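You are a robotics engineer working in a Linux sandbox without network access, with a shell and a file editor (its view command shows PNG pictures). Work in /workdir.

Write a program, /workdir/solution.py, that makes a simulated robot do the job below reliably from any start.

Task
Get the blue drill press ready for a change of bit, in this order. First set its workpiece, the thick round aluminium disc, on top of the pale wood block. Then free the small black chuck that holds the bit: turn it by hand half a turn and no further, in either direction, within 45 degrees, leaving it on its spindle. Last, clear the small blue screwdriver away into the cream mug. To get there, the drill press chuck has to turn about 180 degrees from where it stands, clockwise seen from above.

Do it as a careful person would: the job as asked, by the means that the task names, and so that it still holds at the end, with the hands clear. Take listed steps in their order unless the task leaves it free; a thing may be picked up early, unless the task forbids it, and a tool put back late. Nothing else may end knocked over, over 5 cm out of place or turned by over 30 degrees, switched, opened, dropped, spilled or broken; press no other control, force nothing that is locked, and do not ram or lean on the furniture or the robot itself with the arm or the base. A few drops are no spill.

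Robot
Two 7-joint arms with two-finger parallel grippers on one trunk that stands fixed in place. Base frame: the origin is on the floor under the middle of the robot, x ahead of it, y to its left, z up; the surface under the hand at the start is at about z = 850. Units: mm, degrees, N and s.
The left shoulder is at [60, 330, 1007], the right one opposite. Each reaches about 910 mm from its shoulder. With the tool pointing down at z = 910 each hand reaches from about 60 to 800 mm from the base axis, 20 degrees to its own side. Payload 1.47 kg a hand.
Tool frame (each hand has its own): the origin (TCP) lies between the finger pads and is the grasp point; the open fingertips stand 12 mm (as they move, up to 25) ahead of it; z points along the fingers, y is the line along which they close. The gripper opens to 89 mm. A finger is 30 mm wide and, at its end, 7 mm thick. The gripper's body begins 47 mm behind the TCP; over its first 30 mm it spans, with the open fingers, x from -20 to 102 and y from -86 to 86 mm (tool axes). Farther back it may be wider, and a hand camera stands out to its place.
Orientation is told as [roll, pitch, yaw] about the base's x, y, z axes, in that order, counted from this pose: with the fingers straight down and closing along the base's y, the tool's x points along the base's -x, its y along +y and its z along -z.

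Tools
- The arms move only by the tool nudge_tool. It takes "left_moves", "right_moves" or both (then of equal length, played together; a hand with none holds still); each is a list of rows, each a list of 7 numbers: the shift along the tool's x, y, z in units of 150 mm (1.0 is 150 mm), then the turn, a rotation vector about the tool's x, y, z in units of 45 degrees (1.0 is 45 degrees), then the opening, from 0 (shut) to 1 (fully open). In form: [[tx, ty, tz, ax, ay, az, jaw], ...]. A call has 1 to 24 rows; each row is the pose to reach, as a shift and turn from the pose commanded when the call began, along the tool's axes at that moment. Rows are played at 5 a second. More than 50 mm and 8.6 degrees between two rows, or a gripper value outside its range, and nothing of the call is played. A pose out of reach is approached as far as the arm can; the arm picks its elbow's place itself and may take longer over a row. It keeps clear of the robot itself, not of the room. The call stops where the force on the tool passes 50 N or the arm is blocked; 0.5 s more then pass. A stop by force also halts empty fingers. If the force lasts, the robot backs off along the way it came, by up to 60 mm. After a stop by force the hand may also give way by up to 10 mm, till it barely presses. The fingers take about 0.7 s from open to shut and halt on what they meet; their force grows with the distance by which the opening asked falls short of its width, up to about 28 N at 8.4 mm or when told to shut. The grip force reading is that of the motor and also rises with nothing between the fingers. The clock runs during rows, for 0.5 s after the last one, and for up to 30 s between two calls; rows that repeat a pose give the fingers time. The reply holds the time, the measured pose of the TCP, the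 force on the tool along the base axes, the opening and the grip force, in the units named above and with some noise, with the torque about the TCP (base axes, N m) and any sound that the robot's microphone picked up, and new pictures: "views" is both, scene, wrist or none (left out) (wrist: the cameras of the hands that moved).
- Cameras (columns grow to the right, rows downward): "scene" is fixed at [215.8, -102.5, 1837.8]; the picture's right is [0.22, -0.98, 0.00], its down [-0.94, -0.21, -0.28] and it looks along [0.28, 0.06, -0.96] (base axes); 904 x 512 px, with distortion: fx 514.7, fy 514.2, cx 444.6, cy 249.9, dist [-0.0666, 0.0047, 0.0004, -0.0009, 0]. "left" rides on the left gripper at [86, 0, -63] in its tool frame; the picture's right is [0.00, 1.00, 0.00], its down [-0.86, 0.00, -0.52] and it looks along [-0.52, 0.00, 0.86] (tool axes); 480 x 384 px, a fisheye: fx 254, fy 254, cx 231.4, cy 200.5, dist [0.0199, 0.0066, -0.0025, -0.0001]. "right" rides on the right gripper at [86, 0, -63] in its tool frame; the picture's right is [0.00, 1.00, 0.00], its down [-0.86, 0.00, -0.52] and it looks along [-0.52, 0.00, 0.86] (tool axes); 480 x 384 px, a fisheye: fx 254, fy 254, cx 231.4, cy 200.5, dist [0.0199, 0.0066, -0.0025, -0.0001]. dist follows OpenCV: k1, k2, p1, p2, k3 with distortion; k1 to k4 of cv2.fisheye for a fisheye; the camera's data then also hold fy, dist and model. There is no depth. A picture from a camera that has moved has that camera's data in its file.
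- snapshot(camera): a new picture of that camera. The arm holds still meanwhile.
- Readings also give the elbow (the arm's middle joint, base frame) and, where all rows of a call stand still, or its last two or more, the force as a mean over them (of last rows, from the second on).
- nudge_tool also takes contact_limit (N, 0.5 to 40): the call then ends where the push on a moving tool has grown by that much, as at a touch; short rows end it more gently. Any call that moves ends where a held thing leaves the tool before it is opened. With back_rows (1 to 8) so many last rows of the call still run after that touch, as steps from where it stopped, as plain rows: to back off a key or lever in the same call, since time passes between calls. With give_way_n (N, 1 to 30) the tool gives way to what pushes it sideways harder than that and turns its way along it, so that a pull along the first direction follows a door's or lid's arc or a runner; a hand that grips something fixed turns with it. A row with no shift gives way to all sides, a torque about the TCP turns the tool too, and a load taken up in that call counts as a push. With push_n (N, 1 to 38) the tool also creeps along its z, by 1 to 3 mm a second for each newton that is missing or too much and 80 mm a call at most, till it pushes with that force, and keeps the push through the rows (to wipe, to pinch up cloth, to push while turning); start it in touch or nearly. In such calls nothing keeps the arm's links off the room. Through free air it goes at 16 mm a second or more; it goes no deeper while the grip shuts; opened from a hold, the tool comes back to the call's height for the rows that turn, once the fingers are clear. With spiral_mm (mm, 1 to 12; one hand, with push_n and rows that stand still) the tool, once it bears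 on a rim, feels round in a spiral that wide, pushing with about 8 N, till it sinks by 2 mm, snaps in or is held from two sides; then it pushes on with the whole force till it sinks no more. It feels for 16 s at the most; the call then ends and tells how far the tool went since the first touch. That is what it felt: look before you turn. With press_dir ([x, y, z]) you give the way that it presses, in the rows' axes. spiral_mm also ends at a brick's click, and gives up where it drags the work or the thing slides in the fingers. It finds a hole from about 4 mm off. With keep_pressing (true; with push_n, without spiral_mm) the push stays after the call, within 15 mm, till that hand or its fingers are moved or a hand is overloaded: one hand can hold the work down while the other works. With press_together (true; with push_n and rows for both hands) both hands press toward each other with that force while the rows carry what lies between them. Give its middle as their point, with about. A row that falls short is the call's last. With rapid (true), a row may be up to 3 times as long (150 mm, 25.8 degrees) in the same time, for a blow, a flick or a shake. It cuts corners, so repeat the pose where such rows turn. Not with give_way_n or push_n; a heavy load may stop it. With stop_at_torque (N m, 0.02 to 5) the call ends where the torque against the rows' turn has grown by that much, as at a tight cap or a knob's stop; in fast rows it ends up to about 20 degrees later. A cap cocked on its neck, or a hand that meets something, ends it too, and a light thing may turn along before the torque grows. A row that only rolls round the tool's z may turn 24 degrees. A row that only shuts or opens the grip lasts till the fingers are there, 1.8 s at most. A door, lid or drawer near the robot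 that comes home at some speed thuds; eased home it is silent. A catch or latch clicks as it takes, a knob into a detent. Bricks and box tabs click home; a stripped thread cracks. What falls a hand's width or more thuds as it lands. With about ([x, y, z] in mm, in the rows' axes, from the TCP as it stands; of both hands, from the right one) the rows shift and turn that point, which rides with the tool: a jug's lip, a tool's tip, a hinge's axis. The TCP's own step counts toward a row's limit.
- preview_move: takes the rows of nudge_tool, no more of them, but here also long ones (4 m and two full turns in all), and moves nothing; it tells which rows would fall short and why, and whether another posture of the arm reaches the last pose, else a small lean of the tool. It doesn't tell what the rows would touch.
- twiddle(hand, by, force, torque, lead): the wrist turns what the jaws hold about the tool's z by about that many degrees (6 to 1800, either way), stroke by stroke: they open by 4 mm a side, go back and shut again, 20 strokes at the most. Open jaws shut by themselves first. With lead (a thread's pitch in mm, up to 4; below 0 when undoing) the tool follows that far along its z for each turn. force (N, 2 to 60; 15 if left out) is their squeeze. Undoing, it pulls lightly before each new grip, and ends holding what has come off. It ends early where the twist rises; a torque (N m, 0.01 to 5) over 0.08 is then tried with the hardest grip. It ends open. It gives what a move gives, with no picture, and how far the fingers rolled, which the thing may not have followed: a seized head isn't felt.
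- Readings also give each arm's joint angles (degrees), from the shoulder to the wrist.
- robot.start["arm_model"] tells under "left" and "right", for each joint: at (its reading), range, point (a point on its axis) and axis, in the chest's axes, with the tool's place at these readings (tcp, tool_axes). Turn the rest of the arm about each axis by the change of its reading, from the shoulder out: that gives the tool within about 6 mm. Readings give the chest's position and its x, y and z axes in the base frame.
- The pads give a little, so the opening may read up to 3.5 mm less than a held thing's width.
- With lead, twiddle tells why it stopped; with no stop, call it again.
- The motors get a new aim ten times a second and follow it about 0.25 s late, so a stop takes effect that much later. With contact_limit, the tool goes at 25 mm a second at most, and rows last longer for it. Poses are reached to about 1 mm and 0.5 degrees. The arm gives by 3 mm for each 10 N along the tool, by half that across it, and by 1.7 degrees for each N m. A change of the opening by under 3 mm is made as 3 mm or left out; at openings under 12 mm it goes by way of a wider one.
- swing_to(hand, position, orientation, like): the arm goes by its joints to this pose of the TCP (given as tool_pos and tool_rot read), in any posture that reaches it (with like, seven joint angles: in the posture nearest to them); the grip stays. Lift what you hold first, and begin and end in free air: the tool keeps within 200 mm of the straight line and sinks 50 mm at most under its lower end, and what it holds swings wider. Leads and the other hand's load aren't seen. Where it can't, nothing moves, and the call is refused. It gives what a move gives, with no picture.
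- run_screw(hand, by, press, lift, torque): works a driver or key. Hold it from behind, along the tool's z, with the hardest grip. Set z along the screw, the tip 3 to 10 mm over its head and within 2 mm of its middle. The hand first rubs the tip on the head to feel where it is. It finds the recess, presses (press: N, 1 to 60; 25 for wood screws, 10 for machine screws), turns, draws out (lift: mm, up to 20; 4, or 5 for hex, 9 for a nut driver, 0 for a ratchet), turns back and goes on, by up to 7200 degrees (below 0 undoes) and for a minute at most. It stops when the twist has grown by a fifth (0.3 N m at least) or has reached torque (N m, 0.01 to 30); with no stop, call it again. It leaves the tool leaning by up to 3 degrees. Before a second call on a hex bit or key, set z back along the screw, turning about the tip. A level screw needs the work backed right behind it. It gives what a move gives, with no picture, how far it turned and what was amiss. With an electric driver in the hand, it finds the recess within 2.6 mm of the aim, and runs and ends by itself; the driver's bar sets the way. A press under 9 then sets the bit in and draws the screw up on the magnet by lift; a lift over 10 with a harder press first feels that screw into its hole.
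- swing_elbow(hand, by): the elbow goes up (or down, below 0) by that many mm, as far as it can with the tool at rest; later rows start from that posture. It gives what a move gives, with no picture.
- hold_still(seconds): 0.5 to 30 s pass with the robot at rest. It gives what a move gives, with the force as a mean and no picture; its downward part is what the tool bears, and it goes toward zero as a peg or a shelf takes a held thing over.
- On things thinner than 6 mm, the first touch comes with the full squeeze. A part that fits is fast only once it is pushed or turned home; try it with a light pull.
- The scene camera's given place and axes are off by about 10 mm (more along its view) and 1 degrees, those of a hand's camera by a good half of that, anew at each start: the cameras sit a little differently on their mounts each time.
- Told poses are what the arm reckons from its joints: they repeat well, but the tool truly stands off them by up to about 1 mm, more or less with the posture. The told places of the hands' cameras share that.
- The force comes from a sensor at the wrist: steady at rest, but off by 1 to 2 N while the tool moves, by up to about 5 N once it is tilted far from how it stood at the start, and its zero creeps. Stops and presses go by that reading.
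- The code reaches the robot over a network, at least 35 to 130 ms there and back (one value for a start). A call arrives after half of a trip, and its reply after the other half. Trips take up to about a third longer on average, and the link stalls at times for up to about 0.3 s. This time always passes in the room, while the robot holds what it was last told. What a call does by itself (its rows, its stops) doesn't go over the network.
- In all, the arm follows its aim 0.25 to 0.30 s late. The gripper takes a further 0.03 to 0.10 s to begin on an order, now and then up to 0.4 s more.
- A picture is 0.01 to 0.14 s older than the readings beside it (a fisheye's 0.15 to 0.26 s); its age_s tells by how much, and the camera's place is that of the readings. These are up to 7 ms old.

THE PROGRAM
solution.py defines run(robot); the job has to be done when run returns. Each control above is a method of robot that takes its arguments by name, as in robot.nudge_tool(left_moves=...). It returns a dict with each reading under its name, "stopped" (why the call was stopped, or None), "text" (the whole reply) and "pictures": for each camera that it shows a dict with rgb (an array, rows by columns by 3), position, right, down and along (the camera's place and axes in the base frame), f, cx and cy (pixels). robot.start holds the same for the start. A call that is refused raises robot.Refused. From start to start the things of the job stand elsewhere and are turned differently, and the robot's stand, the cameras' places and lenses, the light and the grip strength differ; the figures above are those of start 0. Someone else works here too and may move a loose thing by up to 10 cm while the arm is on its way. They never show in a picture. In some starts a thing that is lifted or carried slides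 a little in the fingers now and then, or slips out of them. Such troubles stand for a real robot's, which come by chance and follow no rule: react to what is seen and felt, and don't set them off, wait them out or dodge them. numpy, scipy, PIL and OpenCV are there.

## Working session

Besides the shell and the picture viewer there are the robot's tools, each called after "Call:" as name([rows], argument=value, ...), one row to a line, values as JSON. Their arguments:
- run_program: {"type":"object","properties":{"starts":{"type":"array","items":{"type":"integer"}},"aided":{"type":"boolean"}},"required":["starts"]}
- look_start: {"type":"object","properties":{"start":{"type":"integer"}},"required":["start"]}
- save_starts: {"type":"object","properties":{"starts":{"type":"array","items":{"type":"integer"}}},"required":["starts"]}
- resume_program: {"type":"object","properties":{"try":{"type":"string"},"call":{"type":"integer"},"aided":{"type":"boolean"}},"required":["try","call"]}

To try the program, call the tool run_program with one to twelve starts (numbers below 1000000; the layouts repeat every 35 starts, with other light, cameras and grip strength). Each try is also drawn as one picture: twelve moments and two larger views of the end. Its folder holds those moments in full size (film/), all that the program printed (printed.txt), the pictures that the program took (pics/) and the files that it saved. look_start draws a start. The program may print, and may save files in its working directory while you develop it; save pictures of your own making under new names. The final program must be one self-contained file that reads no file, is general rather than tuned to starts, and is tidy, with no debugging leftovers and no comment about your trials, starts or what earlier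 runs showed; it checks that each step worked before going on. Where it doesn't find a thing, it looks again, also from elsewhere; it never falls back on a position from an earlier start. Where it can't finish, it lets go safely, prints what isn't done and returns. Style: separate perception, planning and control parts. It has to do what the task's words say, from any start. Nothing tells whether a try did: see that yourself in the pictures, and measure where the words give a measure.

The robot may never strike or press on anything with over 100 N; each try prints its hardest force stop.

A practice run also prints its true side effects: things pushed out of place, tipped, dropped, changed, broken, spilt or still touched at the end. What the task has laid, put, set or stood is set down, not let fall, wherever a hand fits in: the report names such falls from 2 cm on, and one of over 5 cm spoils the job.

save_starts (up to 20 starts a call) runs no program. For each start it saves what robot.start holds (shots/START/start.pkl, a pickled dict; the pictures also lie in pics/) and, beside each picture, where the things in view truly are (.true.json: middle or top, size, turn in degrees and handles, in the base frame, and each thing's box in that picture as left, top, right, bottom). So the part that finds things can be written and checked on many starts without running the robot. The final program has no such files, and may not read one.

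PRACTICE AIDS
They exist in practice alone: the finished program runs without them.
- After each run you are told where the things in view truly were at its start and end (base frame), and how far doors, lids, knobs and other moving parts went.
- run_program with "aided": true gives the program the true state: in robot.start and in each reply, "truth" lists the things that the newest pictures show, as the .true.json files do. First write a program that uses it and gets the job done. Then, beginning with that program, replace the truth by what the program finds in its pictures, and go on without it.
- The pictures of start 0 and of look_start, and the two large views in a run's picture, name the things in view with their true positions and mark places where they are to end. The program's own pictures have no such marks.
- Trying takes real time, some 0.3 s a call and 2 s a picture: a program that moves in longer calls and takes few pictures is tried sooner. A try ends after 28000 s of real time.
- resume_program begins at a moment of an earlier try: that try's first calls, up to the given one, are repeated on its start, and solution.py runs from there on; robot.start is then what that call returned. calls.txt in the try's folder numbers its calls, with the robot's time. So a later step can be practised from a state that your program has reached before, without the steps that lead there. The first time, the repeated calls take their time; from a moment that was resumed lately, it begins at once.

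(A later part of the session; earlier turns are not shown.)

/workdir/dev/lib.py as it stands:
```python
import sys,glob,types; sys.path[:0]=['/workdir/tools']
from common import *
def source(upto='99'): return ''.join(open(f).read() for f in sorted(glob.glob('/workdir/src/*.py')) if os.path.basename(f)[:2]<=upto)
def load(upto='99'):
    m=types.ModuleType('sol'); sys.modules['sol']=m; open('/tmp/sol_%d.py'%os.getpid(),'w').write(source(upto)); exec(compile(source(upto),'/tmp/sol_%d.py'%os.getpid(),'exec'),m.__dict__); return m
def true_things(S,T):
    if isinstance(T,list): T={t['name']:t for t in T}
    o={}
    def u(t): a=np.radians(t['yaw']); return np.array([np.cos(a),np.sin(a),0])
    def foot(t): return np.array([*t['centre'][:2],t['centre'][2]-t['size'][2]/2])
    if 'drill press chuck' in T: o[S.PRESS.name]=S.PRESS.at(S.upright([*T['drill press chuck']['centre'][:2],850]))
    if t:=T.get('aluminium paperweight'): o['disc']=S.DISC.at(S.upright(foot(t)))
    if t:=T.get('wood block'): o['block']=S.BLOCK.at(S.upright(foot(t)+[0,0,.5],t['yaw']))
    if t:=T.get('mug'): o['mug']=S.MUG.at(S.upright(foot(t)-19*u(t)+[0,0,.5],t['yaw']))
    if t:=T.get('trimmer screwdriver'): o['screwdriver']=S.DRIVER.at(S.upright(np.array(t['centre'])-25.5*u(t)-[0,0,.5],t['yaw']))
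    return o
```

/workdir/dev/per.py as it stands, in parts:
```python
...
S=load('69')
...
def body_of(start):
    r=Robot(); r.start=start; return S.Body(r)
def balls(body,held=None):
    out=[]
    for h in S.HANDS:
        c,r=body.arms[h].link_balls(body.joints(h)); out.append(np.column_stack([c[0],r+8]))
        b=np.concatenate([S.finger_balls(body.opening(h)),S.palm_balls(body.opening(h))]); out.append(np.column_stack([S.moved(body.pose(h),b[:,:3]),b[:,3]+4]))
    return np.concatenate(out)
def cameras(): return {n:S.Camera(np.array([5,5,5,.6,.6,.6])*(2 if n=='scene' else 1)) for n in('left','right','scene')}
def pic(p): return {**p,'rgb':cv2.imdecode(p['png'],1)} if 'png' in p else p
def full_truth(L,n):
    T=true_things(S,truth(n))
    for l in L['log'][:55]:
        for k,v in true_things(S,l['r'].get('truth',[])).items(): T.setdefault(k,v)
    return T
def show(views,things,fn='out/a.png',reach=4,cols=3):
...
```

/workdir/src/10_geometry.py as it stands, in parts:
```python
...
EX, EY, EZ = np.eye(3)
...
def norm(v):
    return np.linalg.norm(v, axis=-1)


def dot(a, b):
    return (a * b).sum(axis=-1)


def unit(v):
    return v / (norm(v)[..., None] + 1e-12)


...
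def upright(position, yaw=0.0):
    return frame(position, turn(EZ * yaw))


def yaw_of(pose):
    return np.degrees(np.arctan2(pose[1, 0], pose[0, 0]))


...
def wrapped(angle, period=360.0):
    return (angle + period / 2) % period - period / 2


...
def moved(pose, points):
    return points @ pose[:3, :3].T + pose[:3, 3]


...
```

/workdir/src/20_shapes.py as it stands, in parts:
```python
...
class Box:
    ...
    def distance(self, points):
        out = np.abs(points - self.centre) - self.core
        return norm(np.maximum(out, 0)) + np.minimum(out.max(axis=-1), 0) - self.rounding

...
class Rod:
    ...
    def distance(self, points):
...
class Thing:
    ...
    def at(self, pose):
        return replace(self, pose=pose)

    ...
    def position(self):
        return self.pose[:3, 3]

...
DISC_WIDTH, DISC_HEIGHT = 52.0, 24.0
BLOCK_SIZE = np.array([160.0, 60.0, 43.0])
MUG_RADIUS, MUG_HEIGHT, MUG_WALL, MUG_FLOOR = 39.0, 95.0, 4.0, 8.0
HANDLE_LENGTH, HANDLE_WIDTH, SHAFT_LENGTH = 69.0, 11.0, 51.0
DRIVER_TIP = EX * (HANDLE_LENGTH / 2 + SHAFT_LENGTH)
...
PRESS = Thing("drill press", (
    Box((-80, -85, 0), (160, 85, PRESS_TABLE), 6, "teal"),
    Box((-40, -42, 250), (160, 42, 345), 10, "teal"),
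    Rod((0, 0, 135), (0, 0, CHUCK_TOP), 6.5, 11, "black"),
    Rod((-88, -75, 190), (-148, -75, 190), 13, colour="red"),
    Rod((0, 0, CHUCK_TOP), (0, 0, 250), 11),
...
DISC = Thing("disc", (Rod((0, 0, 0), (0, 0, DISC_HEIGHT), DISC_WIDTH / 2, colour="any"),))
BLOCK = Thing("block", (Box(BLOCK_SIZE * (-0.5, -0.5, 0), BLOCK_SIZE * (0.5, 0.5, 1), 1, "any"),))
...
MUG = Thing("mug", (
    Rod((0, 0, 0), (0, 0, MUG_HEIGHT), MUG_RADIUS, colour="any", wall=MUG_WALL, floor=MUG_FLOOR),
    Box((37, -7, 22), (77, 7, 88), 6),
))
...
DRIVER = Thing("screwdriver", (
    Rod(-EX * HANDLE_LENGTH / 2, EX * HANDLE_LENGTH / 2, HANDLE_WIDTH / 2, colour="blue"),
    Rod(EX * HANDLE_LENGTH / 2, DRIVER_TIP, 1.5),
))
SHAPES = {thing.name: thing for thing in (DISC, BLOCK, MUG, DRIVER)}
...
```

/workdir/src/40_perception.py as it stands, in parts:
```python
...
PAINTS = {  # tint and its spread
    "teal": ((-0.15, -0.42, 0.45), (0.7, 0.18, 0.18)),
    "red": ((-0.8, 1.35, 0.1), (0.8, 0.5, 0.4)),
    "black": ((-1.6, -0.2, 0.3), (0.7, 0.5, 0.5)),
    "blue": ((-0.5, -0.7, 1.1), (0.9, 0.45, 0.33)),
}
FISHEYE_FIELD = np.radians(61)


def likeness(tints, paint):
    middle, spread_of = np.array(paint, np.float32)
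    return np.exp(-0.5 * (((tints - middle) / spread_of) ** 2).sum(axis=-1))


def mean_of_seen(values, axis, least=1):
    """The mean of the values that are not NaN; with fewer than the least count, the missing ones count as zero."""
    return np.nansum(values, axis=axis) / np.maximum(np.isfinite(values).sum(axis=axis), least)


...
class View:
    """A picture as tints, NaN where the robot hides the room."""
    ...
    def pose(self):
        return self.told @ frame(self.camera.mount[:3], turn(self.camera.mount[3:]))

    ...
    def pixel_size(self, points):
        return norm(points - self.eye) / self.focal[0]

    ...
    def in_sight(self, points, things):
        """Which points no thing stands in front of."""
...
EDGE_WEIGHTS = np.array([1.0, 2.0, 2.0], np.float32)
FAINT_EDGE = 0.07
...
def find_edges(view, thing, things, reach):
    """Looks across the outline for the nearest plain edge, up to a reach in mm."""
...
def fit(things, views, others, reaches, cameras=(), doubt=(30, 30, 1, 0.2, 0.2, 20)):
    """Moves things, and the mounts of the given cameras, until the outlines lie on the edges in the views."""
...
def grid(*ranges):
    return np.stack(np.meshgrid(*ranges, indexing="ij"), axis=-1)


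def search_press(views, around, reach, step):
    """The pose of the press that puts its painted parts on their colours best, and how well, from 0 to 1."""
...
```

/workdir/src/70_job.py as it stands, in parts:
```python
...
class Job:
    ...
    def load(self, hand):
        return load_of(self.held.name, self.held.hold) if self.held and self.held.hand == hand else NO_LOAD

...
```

```bash
cd /workdir && cat >> src/40_perception.py <<'E'


@dataclass
class Look:
    """How a loose thing shows from above: the height of its face, the face's paint, and the turns that differ."""
    height: float
    paint: tuple
    yaws: tuple = (0,)


LOOKS = {
    DISC.name: Look(DISC_HEIGHT - 1, ((0.1, -0.08, 0.22), (0.6, 0.13, 0.13))),
    BLOCK.name: Look(BLOCK_SIZE[2] - 1, ((0.3, -0.04, -0.02), (0.35, 0.12, 0.12)), tuple(range(0, 180, 5))),
    MUG.name: Look(MUG_HEIGHT - 1, ((0.45, -0.11, 0.15), (0.45, 0.15, 0.15))),
    DRIVER.name: Look(0.0, PAINTS["blue"], tuple(range(0, 180, 10))),
}
CELL = 2.0


def edge_field(image):
    """Edges as complex numbers: their length tells how plain, their angle is twice the edge's direction."""
    across, along = np.gradient(image, axis=(0, 1))
    tensor = ((across + 1j * along) ** 2).sum(axis=-1)
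    return tensor / (np.abs(tensor) + (FAINT_EDGE / 2) ** 2)


def correlated(image, kernel):
    return cv2.filter2D(image.astype(np.float32), -1, kernel.astype(np.float32), borderType=cv2.BORDER_CONSTANT)


def search_plane(shape, views, centre, reach, count):
    """Likely poses of a shape at the centre's height. The views are laid on the plane of its face and compared with it."""
    look = LOOKS[shape.name]
    cells = centre + grid(*(np.arange(-span, span, CELL) for span in np.add(reach, 90)), [look.height])[:, :, 0]
    edges, alike = [], []
    for view in views:
        tints = view.tints(cells)
        tints[unit(view.eye - cells)[..., 2] < 0.25] = np.nan
        edges.append(edge_field(tints * EDGE_WEIGHTS))
        alike.append(likeness(tints, look.paint))
    edges, alike = mean_of_seen(np.array(edges), 0), mean_of_seen(np.array(alike), 0)
    patch = grid(*[np.arange(-45, 46) * CELL] * 2, [look.height])[:, :, 0]
    scores = []
    for yaw in look.yaws:
        face = np.clip(0.5 - shape.solids[0].distance(moved(upright((0, 0, 0), -yaw), patch) * (1, 1, 1)) / CELL, 0, 1)
        border = edge_field(ndimage.gaussian_filter(face, 0.6)[..., None] / 8)
        on_edges = (correlated(edges.real, border.real) + correlated(edges.imag, border.imag)) / np.abs(border).sum()
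        scores.append(np.maximum(on_edges, 0) * correlated(alike, face) / face.sum())
    best = np.max(scores, axis=0)
    peaks = np.argwhere((best == ndimage.maximum_filter(best, 15)) & (best > 0.02))
    peaks = sorted(map(tuple, peaks), key=lambda peak: -best[peak])[:count]
    return [(best[peak], upright(cells[peak] - EZ * look.height, look.yaws[np.argmax(scores, axis=0)[peak]])) for peak in peaks]
E
sed -i 's/patch) \* (1, 1, 1))/patch))/' src/40_perception.py
cat > dev/t2.py <<'E'
from per import *
def survey(r,verbose=False):
    L=pickle.load(open(r+'/log.pkl','rb')); n=int(r.split('start')[1]); T=full_truth(L,n); st=L['start']; b=body_of(st); C=cameras(); t=time.time()
    sc,P=S.search_press([S.View(C[c],p,balls(b)) for c,p in st['pictures'].items()],np.array([750,0,850]),(300,450),15); V=[]
    for l in L['log']:
        if 'survey' in l['stack'] and l['pics']:
            b.readings.update(l['r']); V+=[S.View(C[c],pic(p),balls(b)) for c,p in l['pics'].items()]
    pts=S.moved(P,S.grid(range(-300,-100,15),range(-200,400,15),[0]).reshape(-1,3))
    for c in C.values(): c.bench+=np.nanmedian(np.concatenate([v.tints(pts) for v in V if v.camera is c]),0)
    sc,P=S.search_press(V[:6],P[:3,3],(48,48),6)
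    press,=S.fit([S.PRESS.at(P)],V,[],(35,25,15,8,5,3),C.values())
    return L,T,C,V,press,b
if __name__=='__main__':
  for r in sys.argv[1:]:
    t=time.time(); L,T,C,V,press,b=survey(r); o=''
    for k,sh in S.SHAPES.items():
        z={'disc':35,'screwdriver':5.5}.get(k,0); cand=S.search_plane(sh,V,press.position+[-100,100,z],(260,400),3)
        o+=f" {k[:2]} "+' '.join(f"{s:.2f}({np.linalg.norm(p[:2,3]-T[k].position[:2]):.0f})" for s,p in cand[:2])
    print(r[5:],press.position-T['drill press'].position,round(S.yaw_of(press.pose),1),o,round(time.time()-t,1),flush=True)
  show(V,[press])
E
export OMP_NUM_THREADS=1; python3 dev/t2.py runs/01[012]_start*
```

```text
010_start1 [0.1 0.6 0.3] 0.1  di 0.69(4) 0.10(674) bl 0.48(3) 0.18(665) mu 0.43(2) 0.10(153) sc 0.63(1) 0.15(337) 2.9
010_start2 [-0.4  0.9  0.1] -0.2  di 0.75(3) 0.10(226) bl 0.55(5) 0.29(694) mu 0.44(1) 0.09(145) sc 0.47(2) 0.12(533) 2.8
010_start3 [0.  0.  0.4] -0.1  di 0.72(2) 0.10(392) bl 0.61(0) 0.20(351) mu 0.49(4) 0.09(728) sc 0.51(0) 0.15(393) 2.8
010_start4 [1.8 0.  0.1] -0.1  di 0.67(2) 0.10(675) bl 0.58(2) 0.20(459) mu 0.45(1) 0.08(253) sc 0.56(1) 0.16(139) 2.7
010_start5 [1.  1.  0.5] -0.1  di 0.71(1) 0.09(438) bl 0.54(3) 0.20(492) mu 0.45(1) 0.11(153) sc 0.66(2) 0.19(456) 2.7
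010_start6 [ 0.4  0.6 -0. ] -0.2  di 0.70(2) 0.13(486) bl 0.60(3) 0.20(182) mu 0.48(1) 0.09(183) sc 0.62(1) 0.16(234) 2.8
010_start7 [0.6 0.  0.4] -0.3  di 0.65(1) 0.09(382) bl 0.64(3) 0.20(670) mu 0.42(3) 0.11(225) sc 0.62(2) 0.18(283) 2.7
010_start8 [-0.3 -0.3  0.4] -0.1  di 0.76(2) 0.09(409) bl 0.57(3) 0.22(533) mu 0.40(1) 0.07(631) sc 0.56(1) 0.12(517) 2.7
011_start10 [0.3 0.9 0.5] -0.0  di 0.72(2) 0.09(321) bl 0.57(3) 0.22(719) mu 0.55(2) 0.07(214) sc 0.58(1) 0.17(288) 2.6
011_start11 [0.6 0.6 0.9] 0.0  di 0.74(2) 0.11(506) bl 0.65(2) 0.20(336) mu 0.45(2) 0.06(668) sc 0.64(1) 0.15(165) 2.9
011_start12 [0.3 0.6 0.5] 0.1  di 0.62(2) 0.10(514) bl 0.68(1) 0.20(427) mu 0.49(2) 0.06(394) sc 0.63(1) 0.15(374) 3.0
011_start13 [0.5 0.3 0.4] -0.1  di 0.70(4) 0.09(318) bl 0.59(2) 0.20(113) mu 0.45(2) 0.06(651) sc 0.54(1) 0.15(256) 2.9
011_start14 [0.3 1.7 0.5] -0.1  di 0.77(2) 0.11(510) bl 0.66(3) 0.22(410) mu 0.48(3) 0.07(682) sc 0.63(0) 0.16(403) 2.9
011_start15 [0.9 0.2 0.4] -0.3  di 0.78(1) 0.17(488) bl 0.56(2) 0.22(578) mu 0.63(2) 0.08(361) sc 0.50(2) 0.16(441) 2.9
011_start16 [-0.2  1.4  0.5] -0.4  di 0.69(3) 0.12(486) bl 0.59(5) 0.19(248) mu 0.47(1) 0.10(253) sc 0.71(3) 0.20(377) 2.7
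011_start17 [1.9 2.3 0.4] 0.4  di 0.69(2) 0.14(508) bl 0.47(4) 0.22(736) mu 0.48(3) 0.10(746) sc 0.53(3) 0.17(467) 2.6
011_start18 [-1.8  0.6  0.4] -0.4  di 0.72(4) 0.10(206) bl 0.62(5) 0.22(745) mu 0.53(2) 0.08(450) sc 0.59(2) 0.18(227) 2.5
011_start19 [0.7 1.9 0.5] -0.1  di 0.70(2) 0.09(362) bl 0.55(4) 0.18(343) mu 0.45(3) 0.10(264) sc 0.59(2) 0.17(322) 2.6
011_start8 [-0.5 -0.3  0.3] -0.2  di 0.75(2) 0.09(401) bl 0.56(2) 0.23(533) mu 0.39(2) 0.07(631) sc 0.55(1) 0.12(517) 2.8
011_start9 [-1.2  1.5  0.9] -0.3  di 0.75(4) 0.11(437) bl 0.68(5) 0.18(626) mu 0.50(0) 0.06(137) sc 0.56(1) 0.18(354) 3.0
012_start20 [-0.7  0.3  0.4] 0.1  di 0.61(3) 0.12(335) bl 0.45(4) 0.19(320) mu 0.47(4) 0.07(590) sc 0.52(1) 0.15(287) 3.0
012_start21 [-0.7  2.3  0.2] -0.5  di 0.75(4) 0.11(175) bl 0.65(6) 0.22(322) mu 0.54(2) 0.07(75) sc 0.66(3) 0.15(238) 3.1
012_start22 [-0.5  0.7  0.5] -0.1  di 0.76(3) 0.10(486) bl 0.69(2) 0.22(364) mu 0.48(3) 0.10(149) sc 0.59(1) 0.15(213) 3.0
012_start23 [-1.1  1.5  0.5] -0.2  di 0.80(3) 0.13(486) bl 0.58(2) 0.25(162) mu 0.52(3) 0.07(487) sc 0.66(1) 0.15(305) 2.9
012_start24 [-0.3  2.2  0.5] -0.2  di 0.75(3) 0.09(487) bl 0.63(3) 0.23(592) mu 0.46(4) 0.11(174) sc 0.60(2) 0.13(228) 2.9
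012_start25 [-0.9 -0.6  0.4] -0.2  di 0.61(5) 0.12(505) bl 0.62(2) 0.19(462) mu 0.50(1) 0.07(73) sc 0.66(1) 0.17(439) 2.7
012_start26 [-0.7  0.5  0.6] -0.1  di 0.75(3) 0.09(152) bl 0.55(2) 0.19(761) mu 0.53(2) 0.07(441) sc 0.72(1) 0.15(340) 2.7
012_start27 [-0.6  0.1  0.2] -0.2  di 0.71(3) 0.09(318) bl 0.67(3) 0.21(442) mu 0.51(1) 0.07(189) sc 0.64(1) 0.15(453) 2.7
012_start28 [-0.8  0.7  0.5] -0.2  di 0.75(3) 0.12(486) bl 0.60(4) 0.21(645) mu 0.54(1) 0.09(452) sc 0.64(1) 0.14(316) 2.7
012_start29 [ 0.4 -0.6  0.3] -0.1  di 0.69(2) 0.09(227) bl 0.64(1) 0.21(484) mu 0.50(2) 0.08(174) sc 0.61(2) 0.16(255) 3.0
012_start30 [ 0.1 -0.7  0.5] 0.0  di 0.62(2) 0.11(499) bl 0.54(2) 0.23(541) mu 0.52(2) 0.10(160) sc 0.61(1) 0.17(395) 3.0
012_start31 [-0.8  0.9  0.2] -0.2  di 0.75(3) 0.12(201) bl 0.54(5) 0.22(712) mu 0.55(1) 0.08(412) sc 0.65(0) 0.15(407) 2.9/tmp/sol_3686.py:637: RuntimeWarning: invalid value encountered in divide
  return tensor / (np.abs(tensor) + (FAINT_EDGE / 2) ** 2)
```

```bash
cd /workdir && cat > dev/t3.py <<'E'
from t2 import *
import warnings; warnings.simplefilter('ignore')
E=[]
for r in sys.argv[1:]:
    t=time.time(); L,T,C,V,press,b=survey(r); o=''; th=[press]
    for k,sh in S.SHAPES.items():
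        z={'disc':35,'screwdriver':5.5}.get(k,0); th.append(sh.at(S.search_plane(sh,V,press.position+[-100,100,z],(260,400),1)[0][1]))
    th=S.fit(th,V,[],(8,5,3,3),C.values()); e=[x.position-T[x.name].position for x in th]; E.append(e)
    sc=[np.concatenate([S.find_edges(v,x,th,3).matches for v in V]).mean() for x in th]
    print(r[5:],*e,round(S.yaw_of(th[0].pose),1),np.array([S.wrapped(S.yaw_of(x.pose)-S.yaw_of(T[x.name].pose),180) for x in th[2::2]]),(np.array(sc)*100).astype(int),flush=True)
E=np.array(E); print(E.mean(0),E.std(0),sep='\n')
show(V,th)
E
export OMP_NUM_THREADS=1; python3 dev/t3.py runs/01[012]_start* | tail -28
```

```text
011_start16 [-1.   0.8  1. ] [-0.8  0.7 -0.9] [-0.4  0.8  0.1] [-1.6 -0.9  1.9] [0.2 0.6 0.2] -0.3 [ 0.5 -0.3] [82 88 85 86 98]
011_start17 [0.  0.6 0.8] [ 0.1  0.2 -0.6] [ 1.  -0.4  0.9] [-2.8 -0.   1.2] [ 0.1 -1.3 -0.1] 0.3 [0.6 0.1] [77 76 80 77 91]
011_start18 [-2.2  0.8  1.2] [-2.4  0.5 -0.9] [-2.2  1.1 -0.6] [-0.3 -0.5  1.4] [-1.1  0.7  0.8] -0.3 [-0.1  0.5] [84 89 86 86 98]
011_start19 [-0.3  0.8  1.3] [-0.3  0.4 -0.8] [ 0.8  0.5 -0.4] [-1.7  0.8  1.8] [-0.5 -0.3  0.1] -0.3 [0.1 0.1] [82 89 86 84 96]
011_start8 [-0.9 -1.4  0.8] [-1.3 -1.3 -1.2] [-0.6 -1.2  0.3] [-0.1  0.3  1.1] [-0.8 -1.3  0.5] -0.2 [-0.2 -0.1] [82 85 90 86 93]
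011_start9 [-1.6  0.4  1.7] [-2.2  0.2 -0.2] [-1.2  0.7  0.9] [1.  0.3 2.3] [-1.3  0.2  0.8] -0.3 [0.5 0.2] [86 86 88 86 90]
012_start20 [-0.9 -0.5  1.2] [-1.  -0.4 -0.8] [ 0.7  0.3 -0. ] [-1.7 -1.1  1.8] [ 0.5 -1.   0.8] 0.0 [0.1 1. ] [76 78 81 75 83]
012_start21 [-1.1  1.5  1.2] [-1.2  0.9 -1. ] [-1.6  3.3 -0.2] [2.4 0.5 1.5] [0.2 1.4 0. ] -0.6 [0.1 0. ] [82 90 91 88 99]
012_start22 [-1.   0.4  0.9] [-1.   0.3 -0.6] [-0.3 -0.1 -0.3] [-1.1  0.2  1.5] [-0.8  0.2  0.2] -0.3 [ 0.3 -0.1] [85 87 87 86 99]
012_start23 [-1.7  1.1  1. ] [-2.1  0.6 -0.9] [-0.9  0.8  0.9] [ 0.9 -0.6  1.6] [-0.2  0.3  0.2] -0.1 [0.3 0. ] [80 88 88 90 98]
012_start24 [-0.7  1.1  1.1] [-0.6  0.8 -0.9] [-0.3  1.2 -0.5] [-2.5 -0.1  2.4] [-0.5  1.9  0.4] -0.3 [-0.2 -0.5] [83 89 82 84 98]
012_start25 [-1.6 -1.1  0.8] [-2.2 -0.8 -0.6] [-2.2 -0.3  0.8] [ 0.7 -0.6  1.5] [-0.6 -0.5  0. ] -0.3 [-0.4 -0.7] [81 87 91 87 99]
012_start26 [-0.9  0.4  1.3] [-1.   0.  -0.7] [ 1.1  0.4 -0.6] [ 1.  -0.7  0.8] [ 0.7 -0.1  0.5] -0.0 [0.5 0.4] [78 89 89 84 98]
012_start27 [-0.9 -0.9  1. ] [-1.7 -0.8 -0.9] [-0.7  0.2 -0.1] [1.1 1.9 1.7] [-0.5  1.  -0.5] -0.4 [-0.6 -0.1] [78 85 84 87 96]
012_start28 [-1.3  0.5  1.1] [-1.6  0.  -0.7] [-1.7  0.7  0.5] [-0.5  0.1  1.6] [-0.2 -0.1  0.3] -0.3 [ 0.1 -0.7] [82 89 82 85 96]
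012_start29 [-0.1 -1.1  1.1] [-0.  -1.3 -1. ] [ 0.3 -1.1  0.3] [0.2 0.1 0.9] [ 1.  -0.6 -0.4] -0.1 [-0.1 -0.5] [85 88 88 86 97]
012_start30 [-0.5 -1.   0.9] [-0.7 -0.9 -0.5] [-0.2 -0.6 -0.1] [ 0.5 -1.5  1.3] [-0.6 -0.9  0.4] -0.1 [-0.6  0.3] [80 82 78 87 99]
012_start31 [-1.1 -0.3  0.5] [-1.3 -0.5 -1.2] [-0.8 -0.5 -0.7] [ 0.9 -0.5  1.5] [-0.6 -0.5 -0.1] -0.2 [-0.1  0. ] [83 88 82 88 98]
[[-0.7  0.   1.1]
 [-0.9 -0.1 -0.8]
 [-0.2  0.2 -0. ]
 [-0.2 -0.2  1.5]
 [-0.1 -0.1  0.2]]
[[0.7 0.8 0.3]
 [0.7 0.7 0.2]
 [0.9 0.9 0.6]
 [1.3 0.8 0.4]
 [0.7 0.8 0.4]]
```

View /workdir/out/a.png

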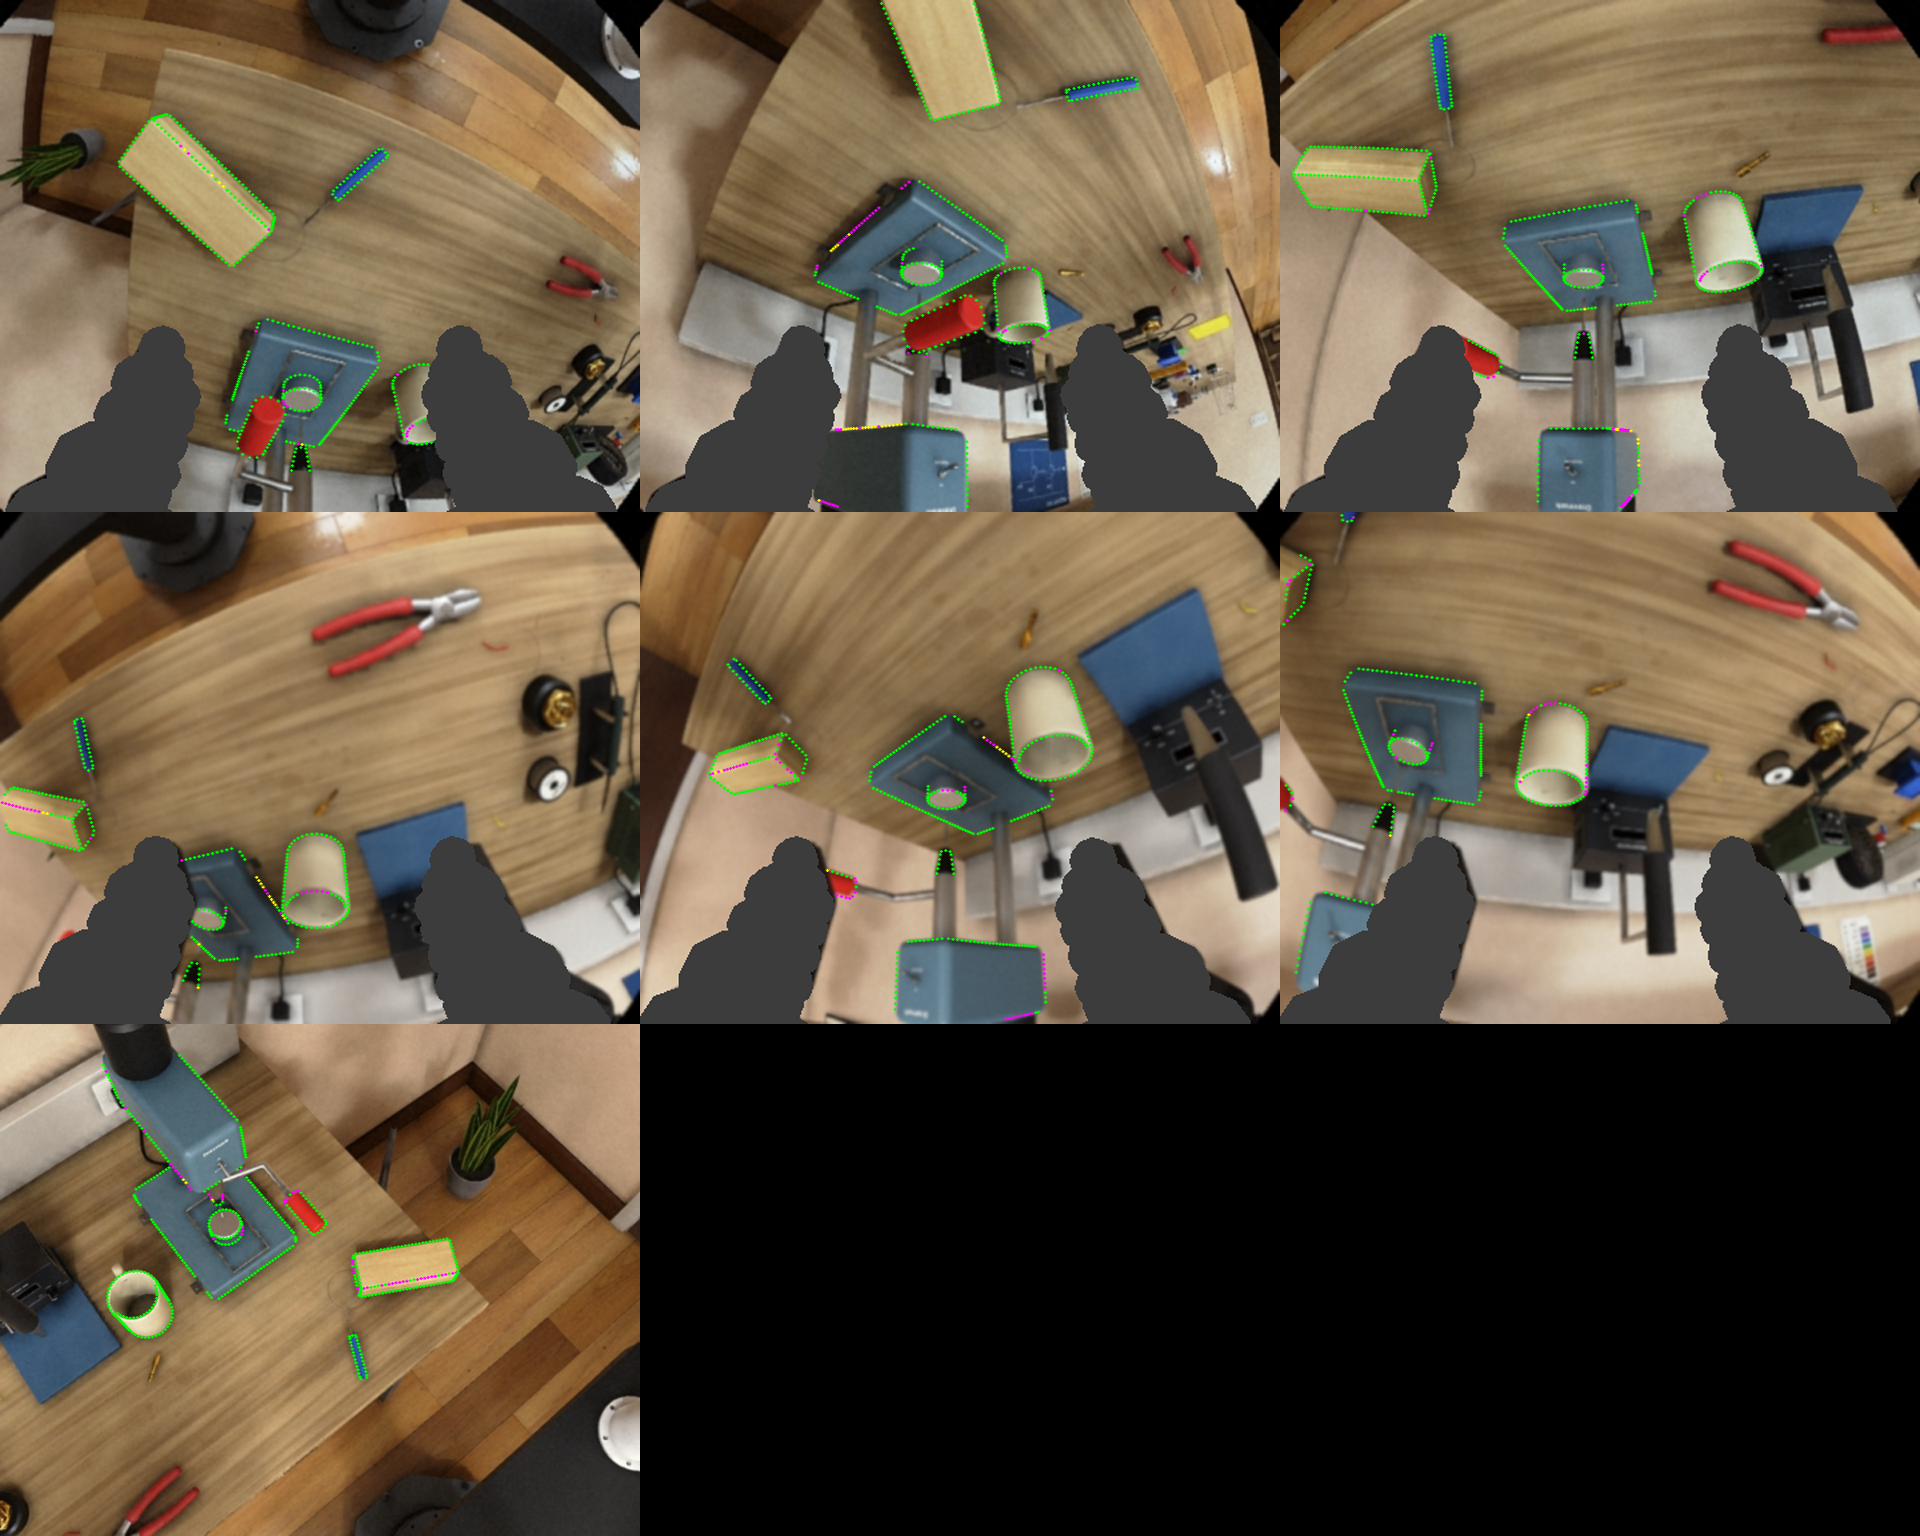

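```bash
cd /workdir && cat >> src/40_perception.py <<'E'


def shaft_plainness(driver, views, others):
    """How plainly a thin line runs on from the handle where the shaft should be."""
    shaft = grid(np.linspace(HANDLE_LENGTH / 2 + 8, DRIVER_TIP[0] - 6, 12), [0], [0]).reshape(-1, 3)
    shaft, total = moved(driver.pose, shaft), 0.0
    for view in views:
        across = unit(np.cross(driver.pose[:3, 0], view.eye - shaft[6]))
        flank = 2 + 1.5 * view.pixel_size(shaft[6])
        offsets = grid(np.linspace(-2, 2, 9), (-flank, 0, flank)).sum(axis=-1)
        tints = view.tints(shaft[:, None, None] + offsets[..., None] * across)
        tints = tints[np.isfinite(tints).all(axis=(1, 2, 3)) & view.in_sight(shaft, others)]
        if len(tints) > 5:
            left, right = (np.median(tints[:, :, 1] - tints[:, :, side], axis=0) * EDGE_WEIGHTS for side in (0, 2))
            total += np.sqrt(np.maximum(dot(left, right), 0)).max()
    return total


def handle_plainness(mug, views, others):
    """How much more like the mug the views are along its handle than beside it."""
    angles = np.radians(np.linspace(-60, 70, 8))
    loop = np.column_stack([39 + 33 * np.cos(angles), 0 * angles, 55 + 27 * np.sin(angles)])
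    loop, side, contrasts = moved(mug.pose, loop), mug.pose[:3, 1] * 13, []
    for view in views:
        on, left, right = (likeness(view.tints(loop + by), LOOKS[MUG.name].paint) for by in (0, side, -side))
        contrasts.append(np.where(view.in_sight(loop, others), on - np.maximum(left, right), np.nan))
    return mean_of_seen(np.array(contrasts), None, 8)


class Clutter:
    """Heights of whatever else stands on the bench: space that no view shows to be empty."""
    CELL = 8.0

    def __init__(self, views, press, known):
        self.corner = press.position + (-330, -240, 6)
        cells = self.corner + grid(range(64), range(112), range(44)) * self.CELL
        strange = empty = 0
        for view in views:
            tints = view.tints(cells)
            bare = np.maximum(likeness(tints, PAINTS["wood"]), likeness(tints, PAINTS["wall"]))
            strange, empty = strange + (bare < 0.15), empty + (bare > 0.15)
        filled = (strange >= 3) & (empty == 0)
        for thing in known:
            filled[filled] = thing.distance(cells[filled]) > 20
        filled = np.maximum.accumulate(filled[..., ::-1], axis=2)[..., ::-1]
        self.filled = filled
        self.gaps = (ndimage.distance_transform_edt(~filled) - 1) * self.CELL

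    def distance(self, points):
        places = (points - self.corner) / self.CELL
        inside = np.clip(places, 0, np.array(self.gaps.shape) - 1)
        gaps = ndimage.map_coordinates(self.gaps, np.moveaxis(inside, -1, 0), order=1)
        return np.where((places == inside).all(axis=-1), gaps, np.hypot(np.maximum(gaps, 0), norm(places - inside) * self.CELL))
E
python3 - <<'E'
p='/workdir/src/40_perception.py'; s=open(p).read()
s=s.replace('''(0.9, 0.45, 0.33)),
''','''(0.9, 0.45, 0.33)),
    "wood": ((-0.1, 0.0, -0.03), (0.42, 0.08, 0.08)),
    "wall": ((0.35, -0.03, 0.2), (0.3, 0.07, 0.07)),
''')
s=s.replace("return tensor / (np.abs(tensor) + (FAINT_EDGE / 2) ** 2)","return tensor * (1 / (np.abs(tensor) + (FAINT_EDGE / 2) ** 2))")
open(p,'w').write(s)
E
cat > dev/t4.py <<'E'
from t2 import *
ims=[]
for r in sys.argv[1:]:
    t=time.time(); L,T,C,V,press,b=survey(r); o=''; th=[press]
    for k,sh in S.SHAPES.items():
        z={'disc':35,'screwdriver':5.5}.get(k,0); th.append(sh.at(S.search_plane(sh,V,press.position+[-100,100,z],(260,400),1)[0][1]))
    th=S.fit(th,V,[],(8,5,3,3),C.values()); d=th[4]; m=th[3]
    if abs(S.wrapped(S.yaw_of(d.pose)-S.yaw_of(T['screwdriver'].pose)))>90: d=d.at(d.pose@S.upright((0,0,0),180))
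    f=d.at(d.pose@S.upright((0,0,0),180))
    cup=S.replace(m,solids=m.solids[:1]); ys=np.arange(0,360,8); hs=np.array([S.handle_plainness(m.at(S.upright(m.position,y)),V,[press,cup]) for y in ys]); far=abs(S.wrapped(ys-ys[hs.argmax()]))>30
    h1=np.array([S.handle_plainness(m.at(S.upright(m.position,y)),V[6:],[press,cup]) for y in ys])
    print(r[5:],*[f"{S.shaft_plainness(d,v,th[:4]):.2f}/{S.shaft_plainness(f,v,th[:4]):.2f}" for v in (V,V[6:],V[:1],V[2:3])],'mug',round(S.wrapped(ys[hs.argmax()]-S.yaw_of(T['mug'].pose))),f"{hs.max():.2f} {hs[far].max():.2f}",round(S.wrapped(ys[h1.argmax()]-S.yaw_of(T['mug'].pose))),f"{h1.max():.2f}",flush=True)
    K=S.Clutter(V,press,th); H=K.filled.sum(2); im=cv2.applyColorMap((np.sqrt(H/44)*255).astype(np.uint8),cv2.COLORMAP_JET); 
    cells=K.corner+S.grid(range(64),range(112),[0])[:,:,0]*8
    for x in th: im[(x.distance(cells)<0)&(H==0)]=255
    ims.append(cv2.resize(im[::-1,::-1],None,fx=4,fy=4,interpolation=0)); cv2.putText(ims[-1],r[9:],(5,250),0,.6,(255,255,255))
while len(ims)%4: ims.append(ims[0]*0)
cv2.imwrite('out/a.png',np.concatenate([np.concatenate(ims[i:i+4],1) for i in range(0,len(ims),4)]))
E
export OMP_NUM_THREADS=1; python3 dev/t4.py runs/011_start1* runs/012_start*
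```

```text
011_start10 3.95/0.12 0.39/0.00 0.35/0.01 0.69/0.03 mug -128 0.08 0.00 0 0.30
011_start11 1.40/0.05 0.22/0.00 0.19/0.00 0.26/0.00 mug 1 0.09 0.03 1 0.20
011_start12 3.61/0.06 0.36/0.00 0.26/0.00 0.33/0.00 mug 4 0.03 -0.02 -76 0.02
011_start13 2.38/0.17 0.30/0.00 0.52/0.00 0.30/0.05 mug 3 0.12 0.05 3 0.44
011_start14 2.99/0.07 0.25/0.02 0.42/0.02 0.74/0.01 mug -3 0.13 0.05 -3 0.31
011_start15 1.92/0.24 0.36/0.02 0.50/0.00 0.22/0.04 mug 0 0.14 -0.04 0 0.22
011_start16 1.10/0.06 0.17/0.00 0.15/0.00 0.17/0.00 mug -176 0.01 -0.03 0 0.18
011_start17 1.95/0.05 0.33/0.00 0.53/0.00 0.30/0.00 mug -2 0.10 -0.02 -2 0.20
011_start18 3.05/0.00 0.51/0.00 0.24/0.00 0.19/0.00 mug -5 0.08 -0.02 -5 0.19
011_start19 4.49/0.07 0.44/0.01 0.42/0.00 0.82/0.00 mug 0 -0.01 -0.01 0 0.23
012_start20 1.36/0.00 0.06/0.00 0.28/0.00 0.15/0.00 mug -4 0.07 -0.00 -140 0.08
012_start21 1.61/0.05 0.25/0.01 0.13/0.01 0.13/0.01 mug 0 0.13 -0.02 0 0.64
012_start22 1.21/0.10 0.19/0.01 0.11/0.01 0.20/0.00 mug 4 0.13 -0.03 4 0.29
012_start23 1.02/0.04 0.10/0.00 0.12/0.00 0.18/0.01 mug 4 0.03 -0.01 4 0.45
012_start24 1.80/0.10 0.32/0.01 0.00/0.02 0.15/0.01 mug 2 0.10 0.02 2 0.66
012_start25 1.58/0.00 0.19/0.00 0.14/0.00 0.22/0.00 mug 0 0.16 -0.01 0 0.25
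012_start26 1.30/0.00 0.22/0.00 0.13/0.00 0.11/0.00 mug -32 -0.03 -0.04 8 0.55
012_start27 1.47/0.08 0.39/0.01 0.15/0.00 0.00/0.01 mug 5 0.08 -0.02 -3 0.12
012_start28 1.37/0.09 0.14/0.00 0.15/0.02 0.16/0.01 mug 1 0.06 -0.01 1 0.08
012_start29 2.57/0.07 0.31/0.01 0.15/0.03 0.28/0.02 mug 5 0.22 0.03 -3 0.85
012_start30 2.16/0.63 0.18/0.09 0.45/0.08 0.16/0.09 mug -5 0.14 0.02 -5 0.35
012_start31 2.16/0.11 0.14/0.02 0.30/0.02 0.40/0.02 mug 3 0.06 -0.00 3 0.64
```

View /workdir/out/a.png

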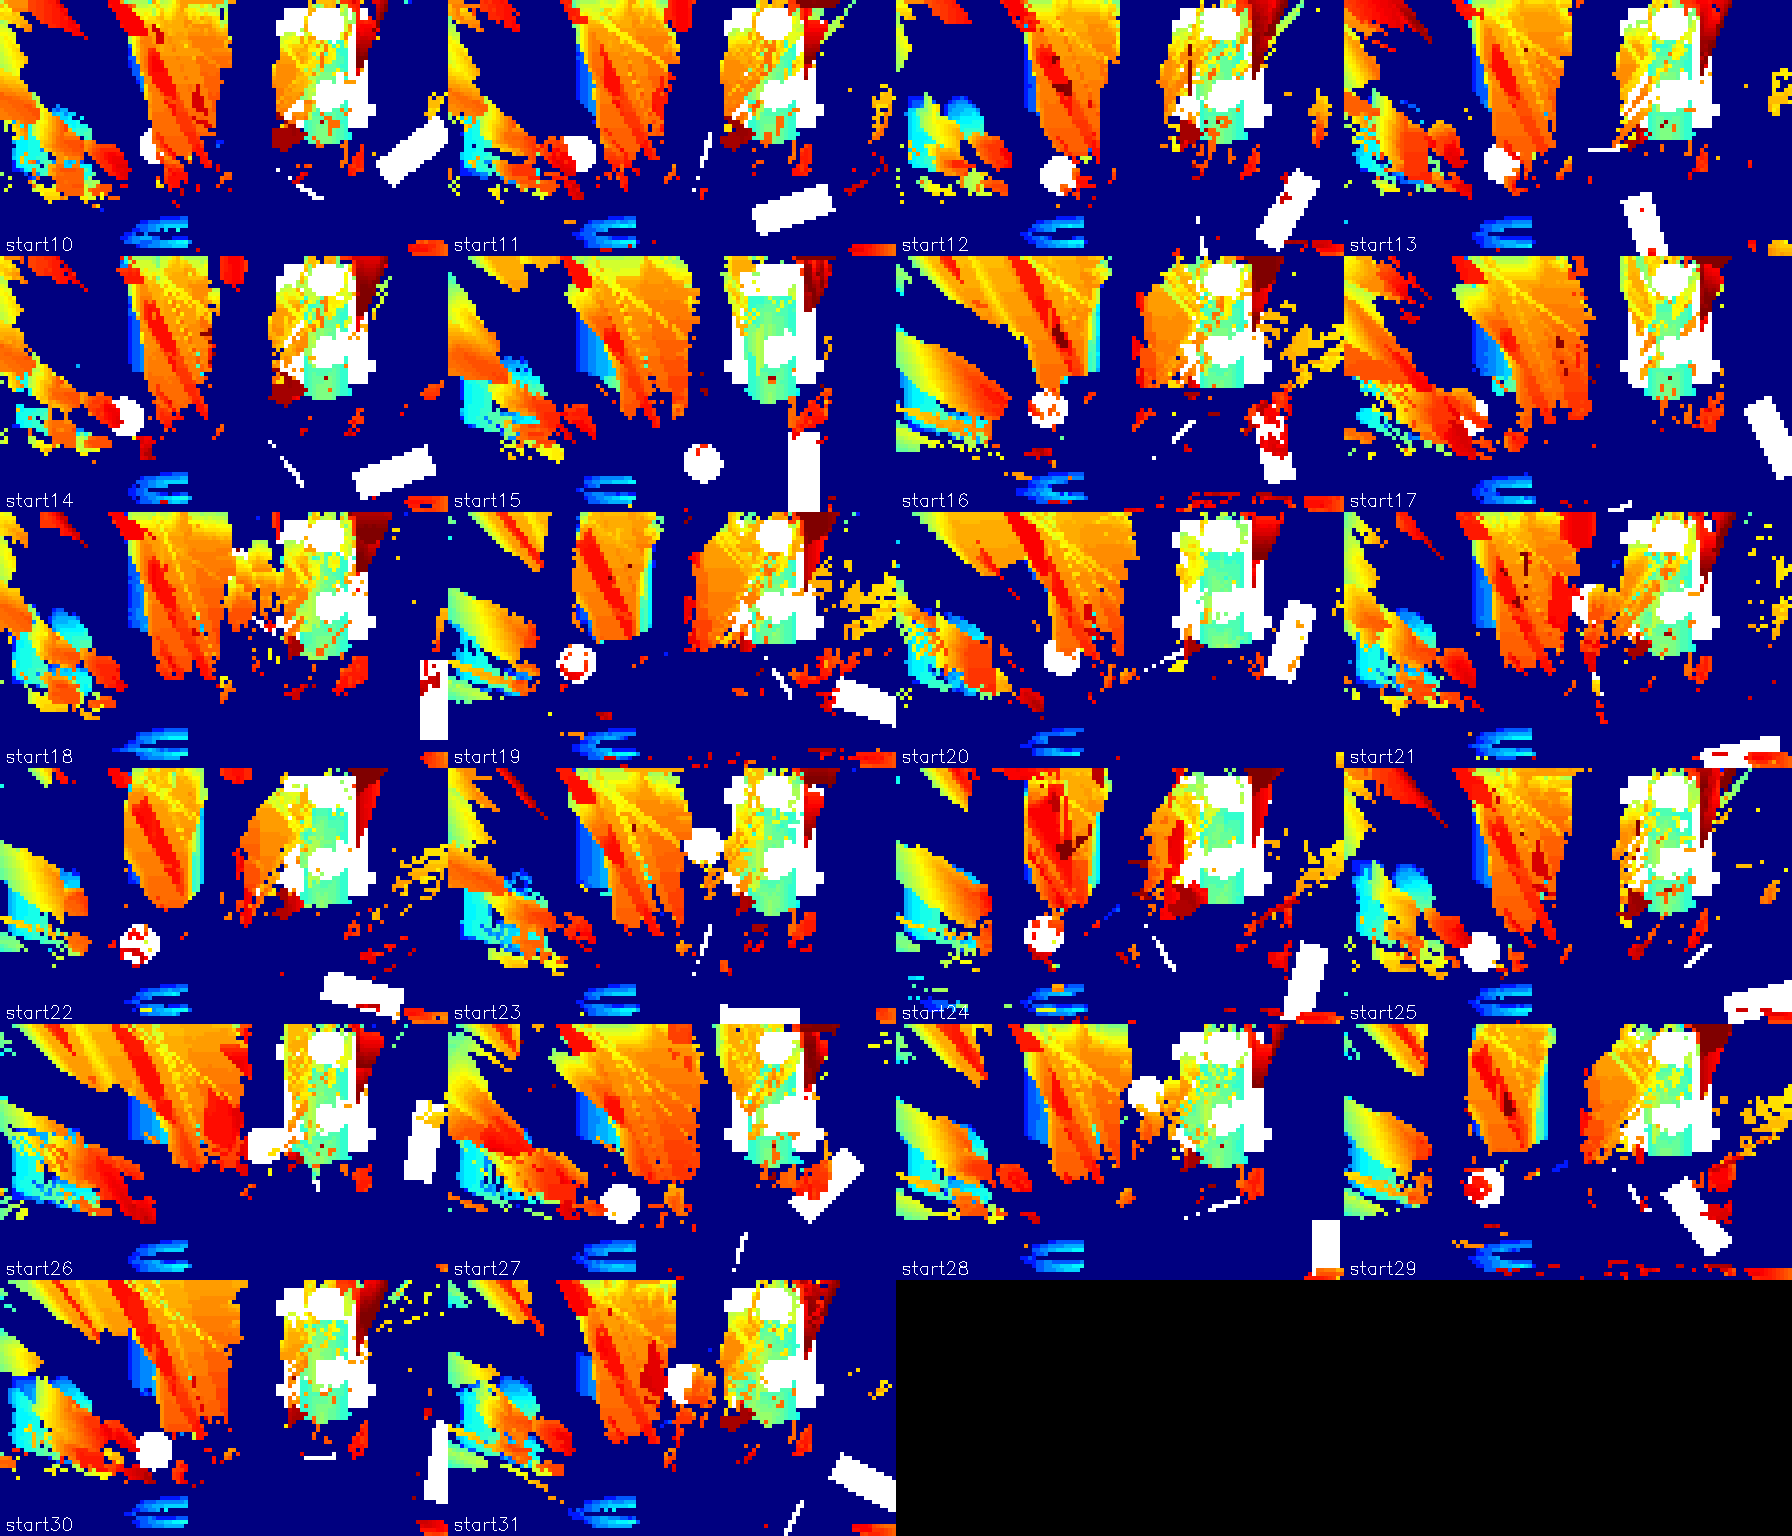

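```bash
cd /workdir && python3 - <<'E'
p='/workdir/src/40_perception.py'; s=open(p).read()
a=s.index('def handle_plainness'); b=s.index('    def distance(self, points):\n        places')
s=s[:a]+'''def handle_plainness(mug, views, others):
    """How plainly the loop of the mug's handle stands out from what lies to both sides of it."""
    angles = np.radians(np.linspace(-60, 70, 10))[:, None]
    loop = moved(mug.pose, EX * (39 + 33 * np.cos(angles)) + EZ * (55 + 27 * np.sin(angles)))
    along = (EZ * np.cos(angles) - EX * np.sin(angles)) @ mug.pose[:3, :3].T
    contrasts = []
    for view in views:
        across = unit(np.cross(along, view.eye - loop)) * 11
        on, left, right = (view.tints(loop + by) for by in (0, across, -across))
        contrast = np.sqrt(np.clip(dot((on - left) * EDGE_WEIGHTS, (on - right) * EDGE_WEIGHTS), 0, 0.1))
        contrasts.append(np.where(view.in_sight(loop, others), contrast * likeness(on, PAINTS["cream"]), np.nan))
    return mean_of_seen(np.array(contrasts), None, 10)


class Clutter:
    """Whatever else stands on the bench: space that is dark in all views, or, low down, unlike the bench in all."""
    CELL = 8.0

    def __init__(self, views, press, known):
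        self.corner = press.position + (-320, -240, 6)
        cells = self.corner + grid(range(62), range(112), range(44)) * self.CELL
        seen = dark = strange = 0
        for view in views:
            tints = view.tints(cells)
            seen += np.isfinite(tints[..., 0])
            dark += (tints[..., 0] < -0.6) & (norm(tints[..., 1:] - PAINTS["black"][0][1:]) < 0.27)
            strange += norm(tints[..., 1:]) > 0.2
        filled = (dark >= 3) & (dark >= 0.8 * seen)
        filled[..., :2] |= ((strange >= 2) & (strange >= 0.8 * seen))[..., :2]
        for thing in known:
            filled[filled] = thing.distance(cells[filled]) > 25
        labels = ndimage.label(filled, np.ones((3, 3, 3)))[0]
        filled &= np.bincount(labels.ravel())[labels] > np.where(np.arange(44) < 2, 1, 25)
        filled = np.maximum.accumulate(filled[..., ::-1], axis=2)[..., ::-1]
        self.filled = filled
        self.gaps = (ndimage.distance_transform_edt(~filled) - 1) * self.CELL

'''+s[b:]
s=s.replace('''    "wood": ((-0.1, 0.0, -0.03), (0.42, 0.08, 0.08)),
    "wall": ((0.35, -0.03, 0.2), (0.3, 0.07, 0.07)),
''','''    "cream": ((0.3, -0.11, 0.13), (0.55, 0.1, 0.12)),
''')
open(p,'w').write(s)
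E
sed -i 's/range(64),range(112)/range(62),range(112)/; s/,\*\[f"{S.shaft_plainness(d,v,th\[:4\]):.2f}\/{S.shaft_plainness(f,v,th\[:4\]):.2f}" for v in (V,V\[6:\],V\[:1\],V\[2:3\])\]//' dev/t4.py
export OMP_NUM_THREADS=1; python3 dev/t4.py runs/011_start1[0-5] runs/012_start2* | paste - -
```

```text
011_start10 mug 0 0.15 0.05 0 0.11	011_start11 mug -7 0.21 0.07 -7 0.18
011_start12 mug -4 0.12 0.05 -4 0.14	011_start13 mug 3 0.11 0.05 3 0.18
011_start14 mug -3 0.20 0.06 -3 0.18	011_start15 mug 0 0.16 0.03 -8 0.18
012_start20 mug -4 0.13 0.05 4 0.11	012_start21 mug 0 0.12 0.03 0 0.19
012_start22 mug -4 0.09 0.04 -4 0.13	012_start23 mug 4 0.10 0.04 4 0.16
012_start24 mug -6 0.12 0.06 2 0.20	012_start25 mug 0 0.18 0.04 -8 0.15
012_start26 mug 8 0.09 0.03 8 0.21	012_start27 mug -3 0.12 0.04 -3 0.14
012_start28 mug 1 0.20 0.03 1 0.15	012_start29 mug -3 0.20 0.04 -3 0.29
```

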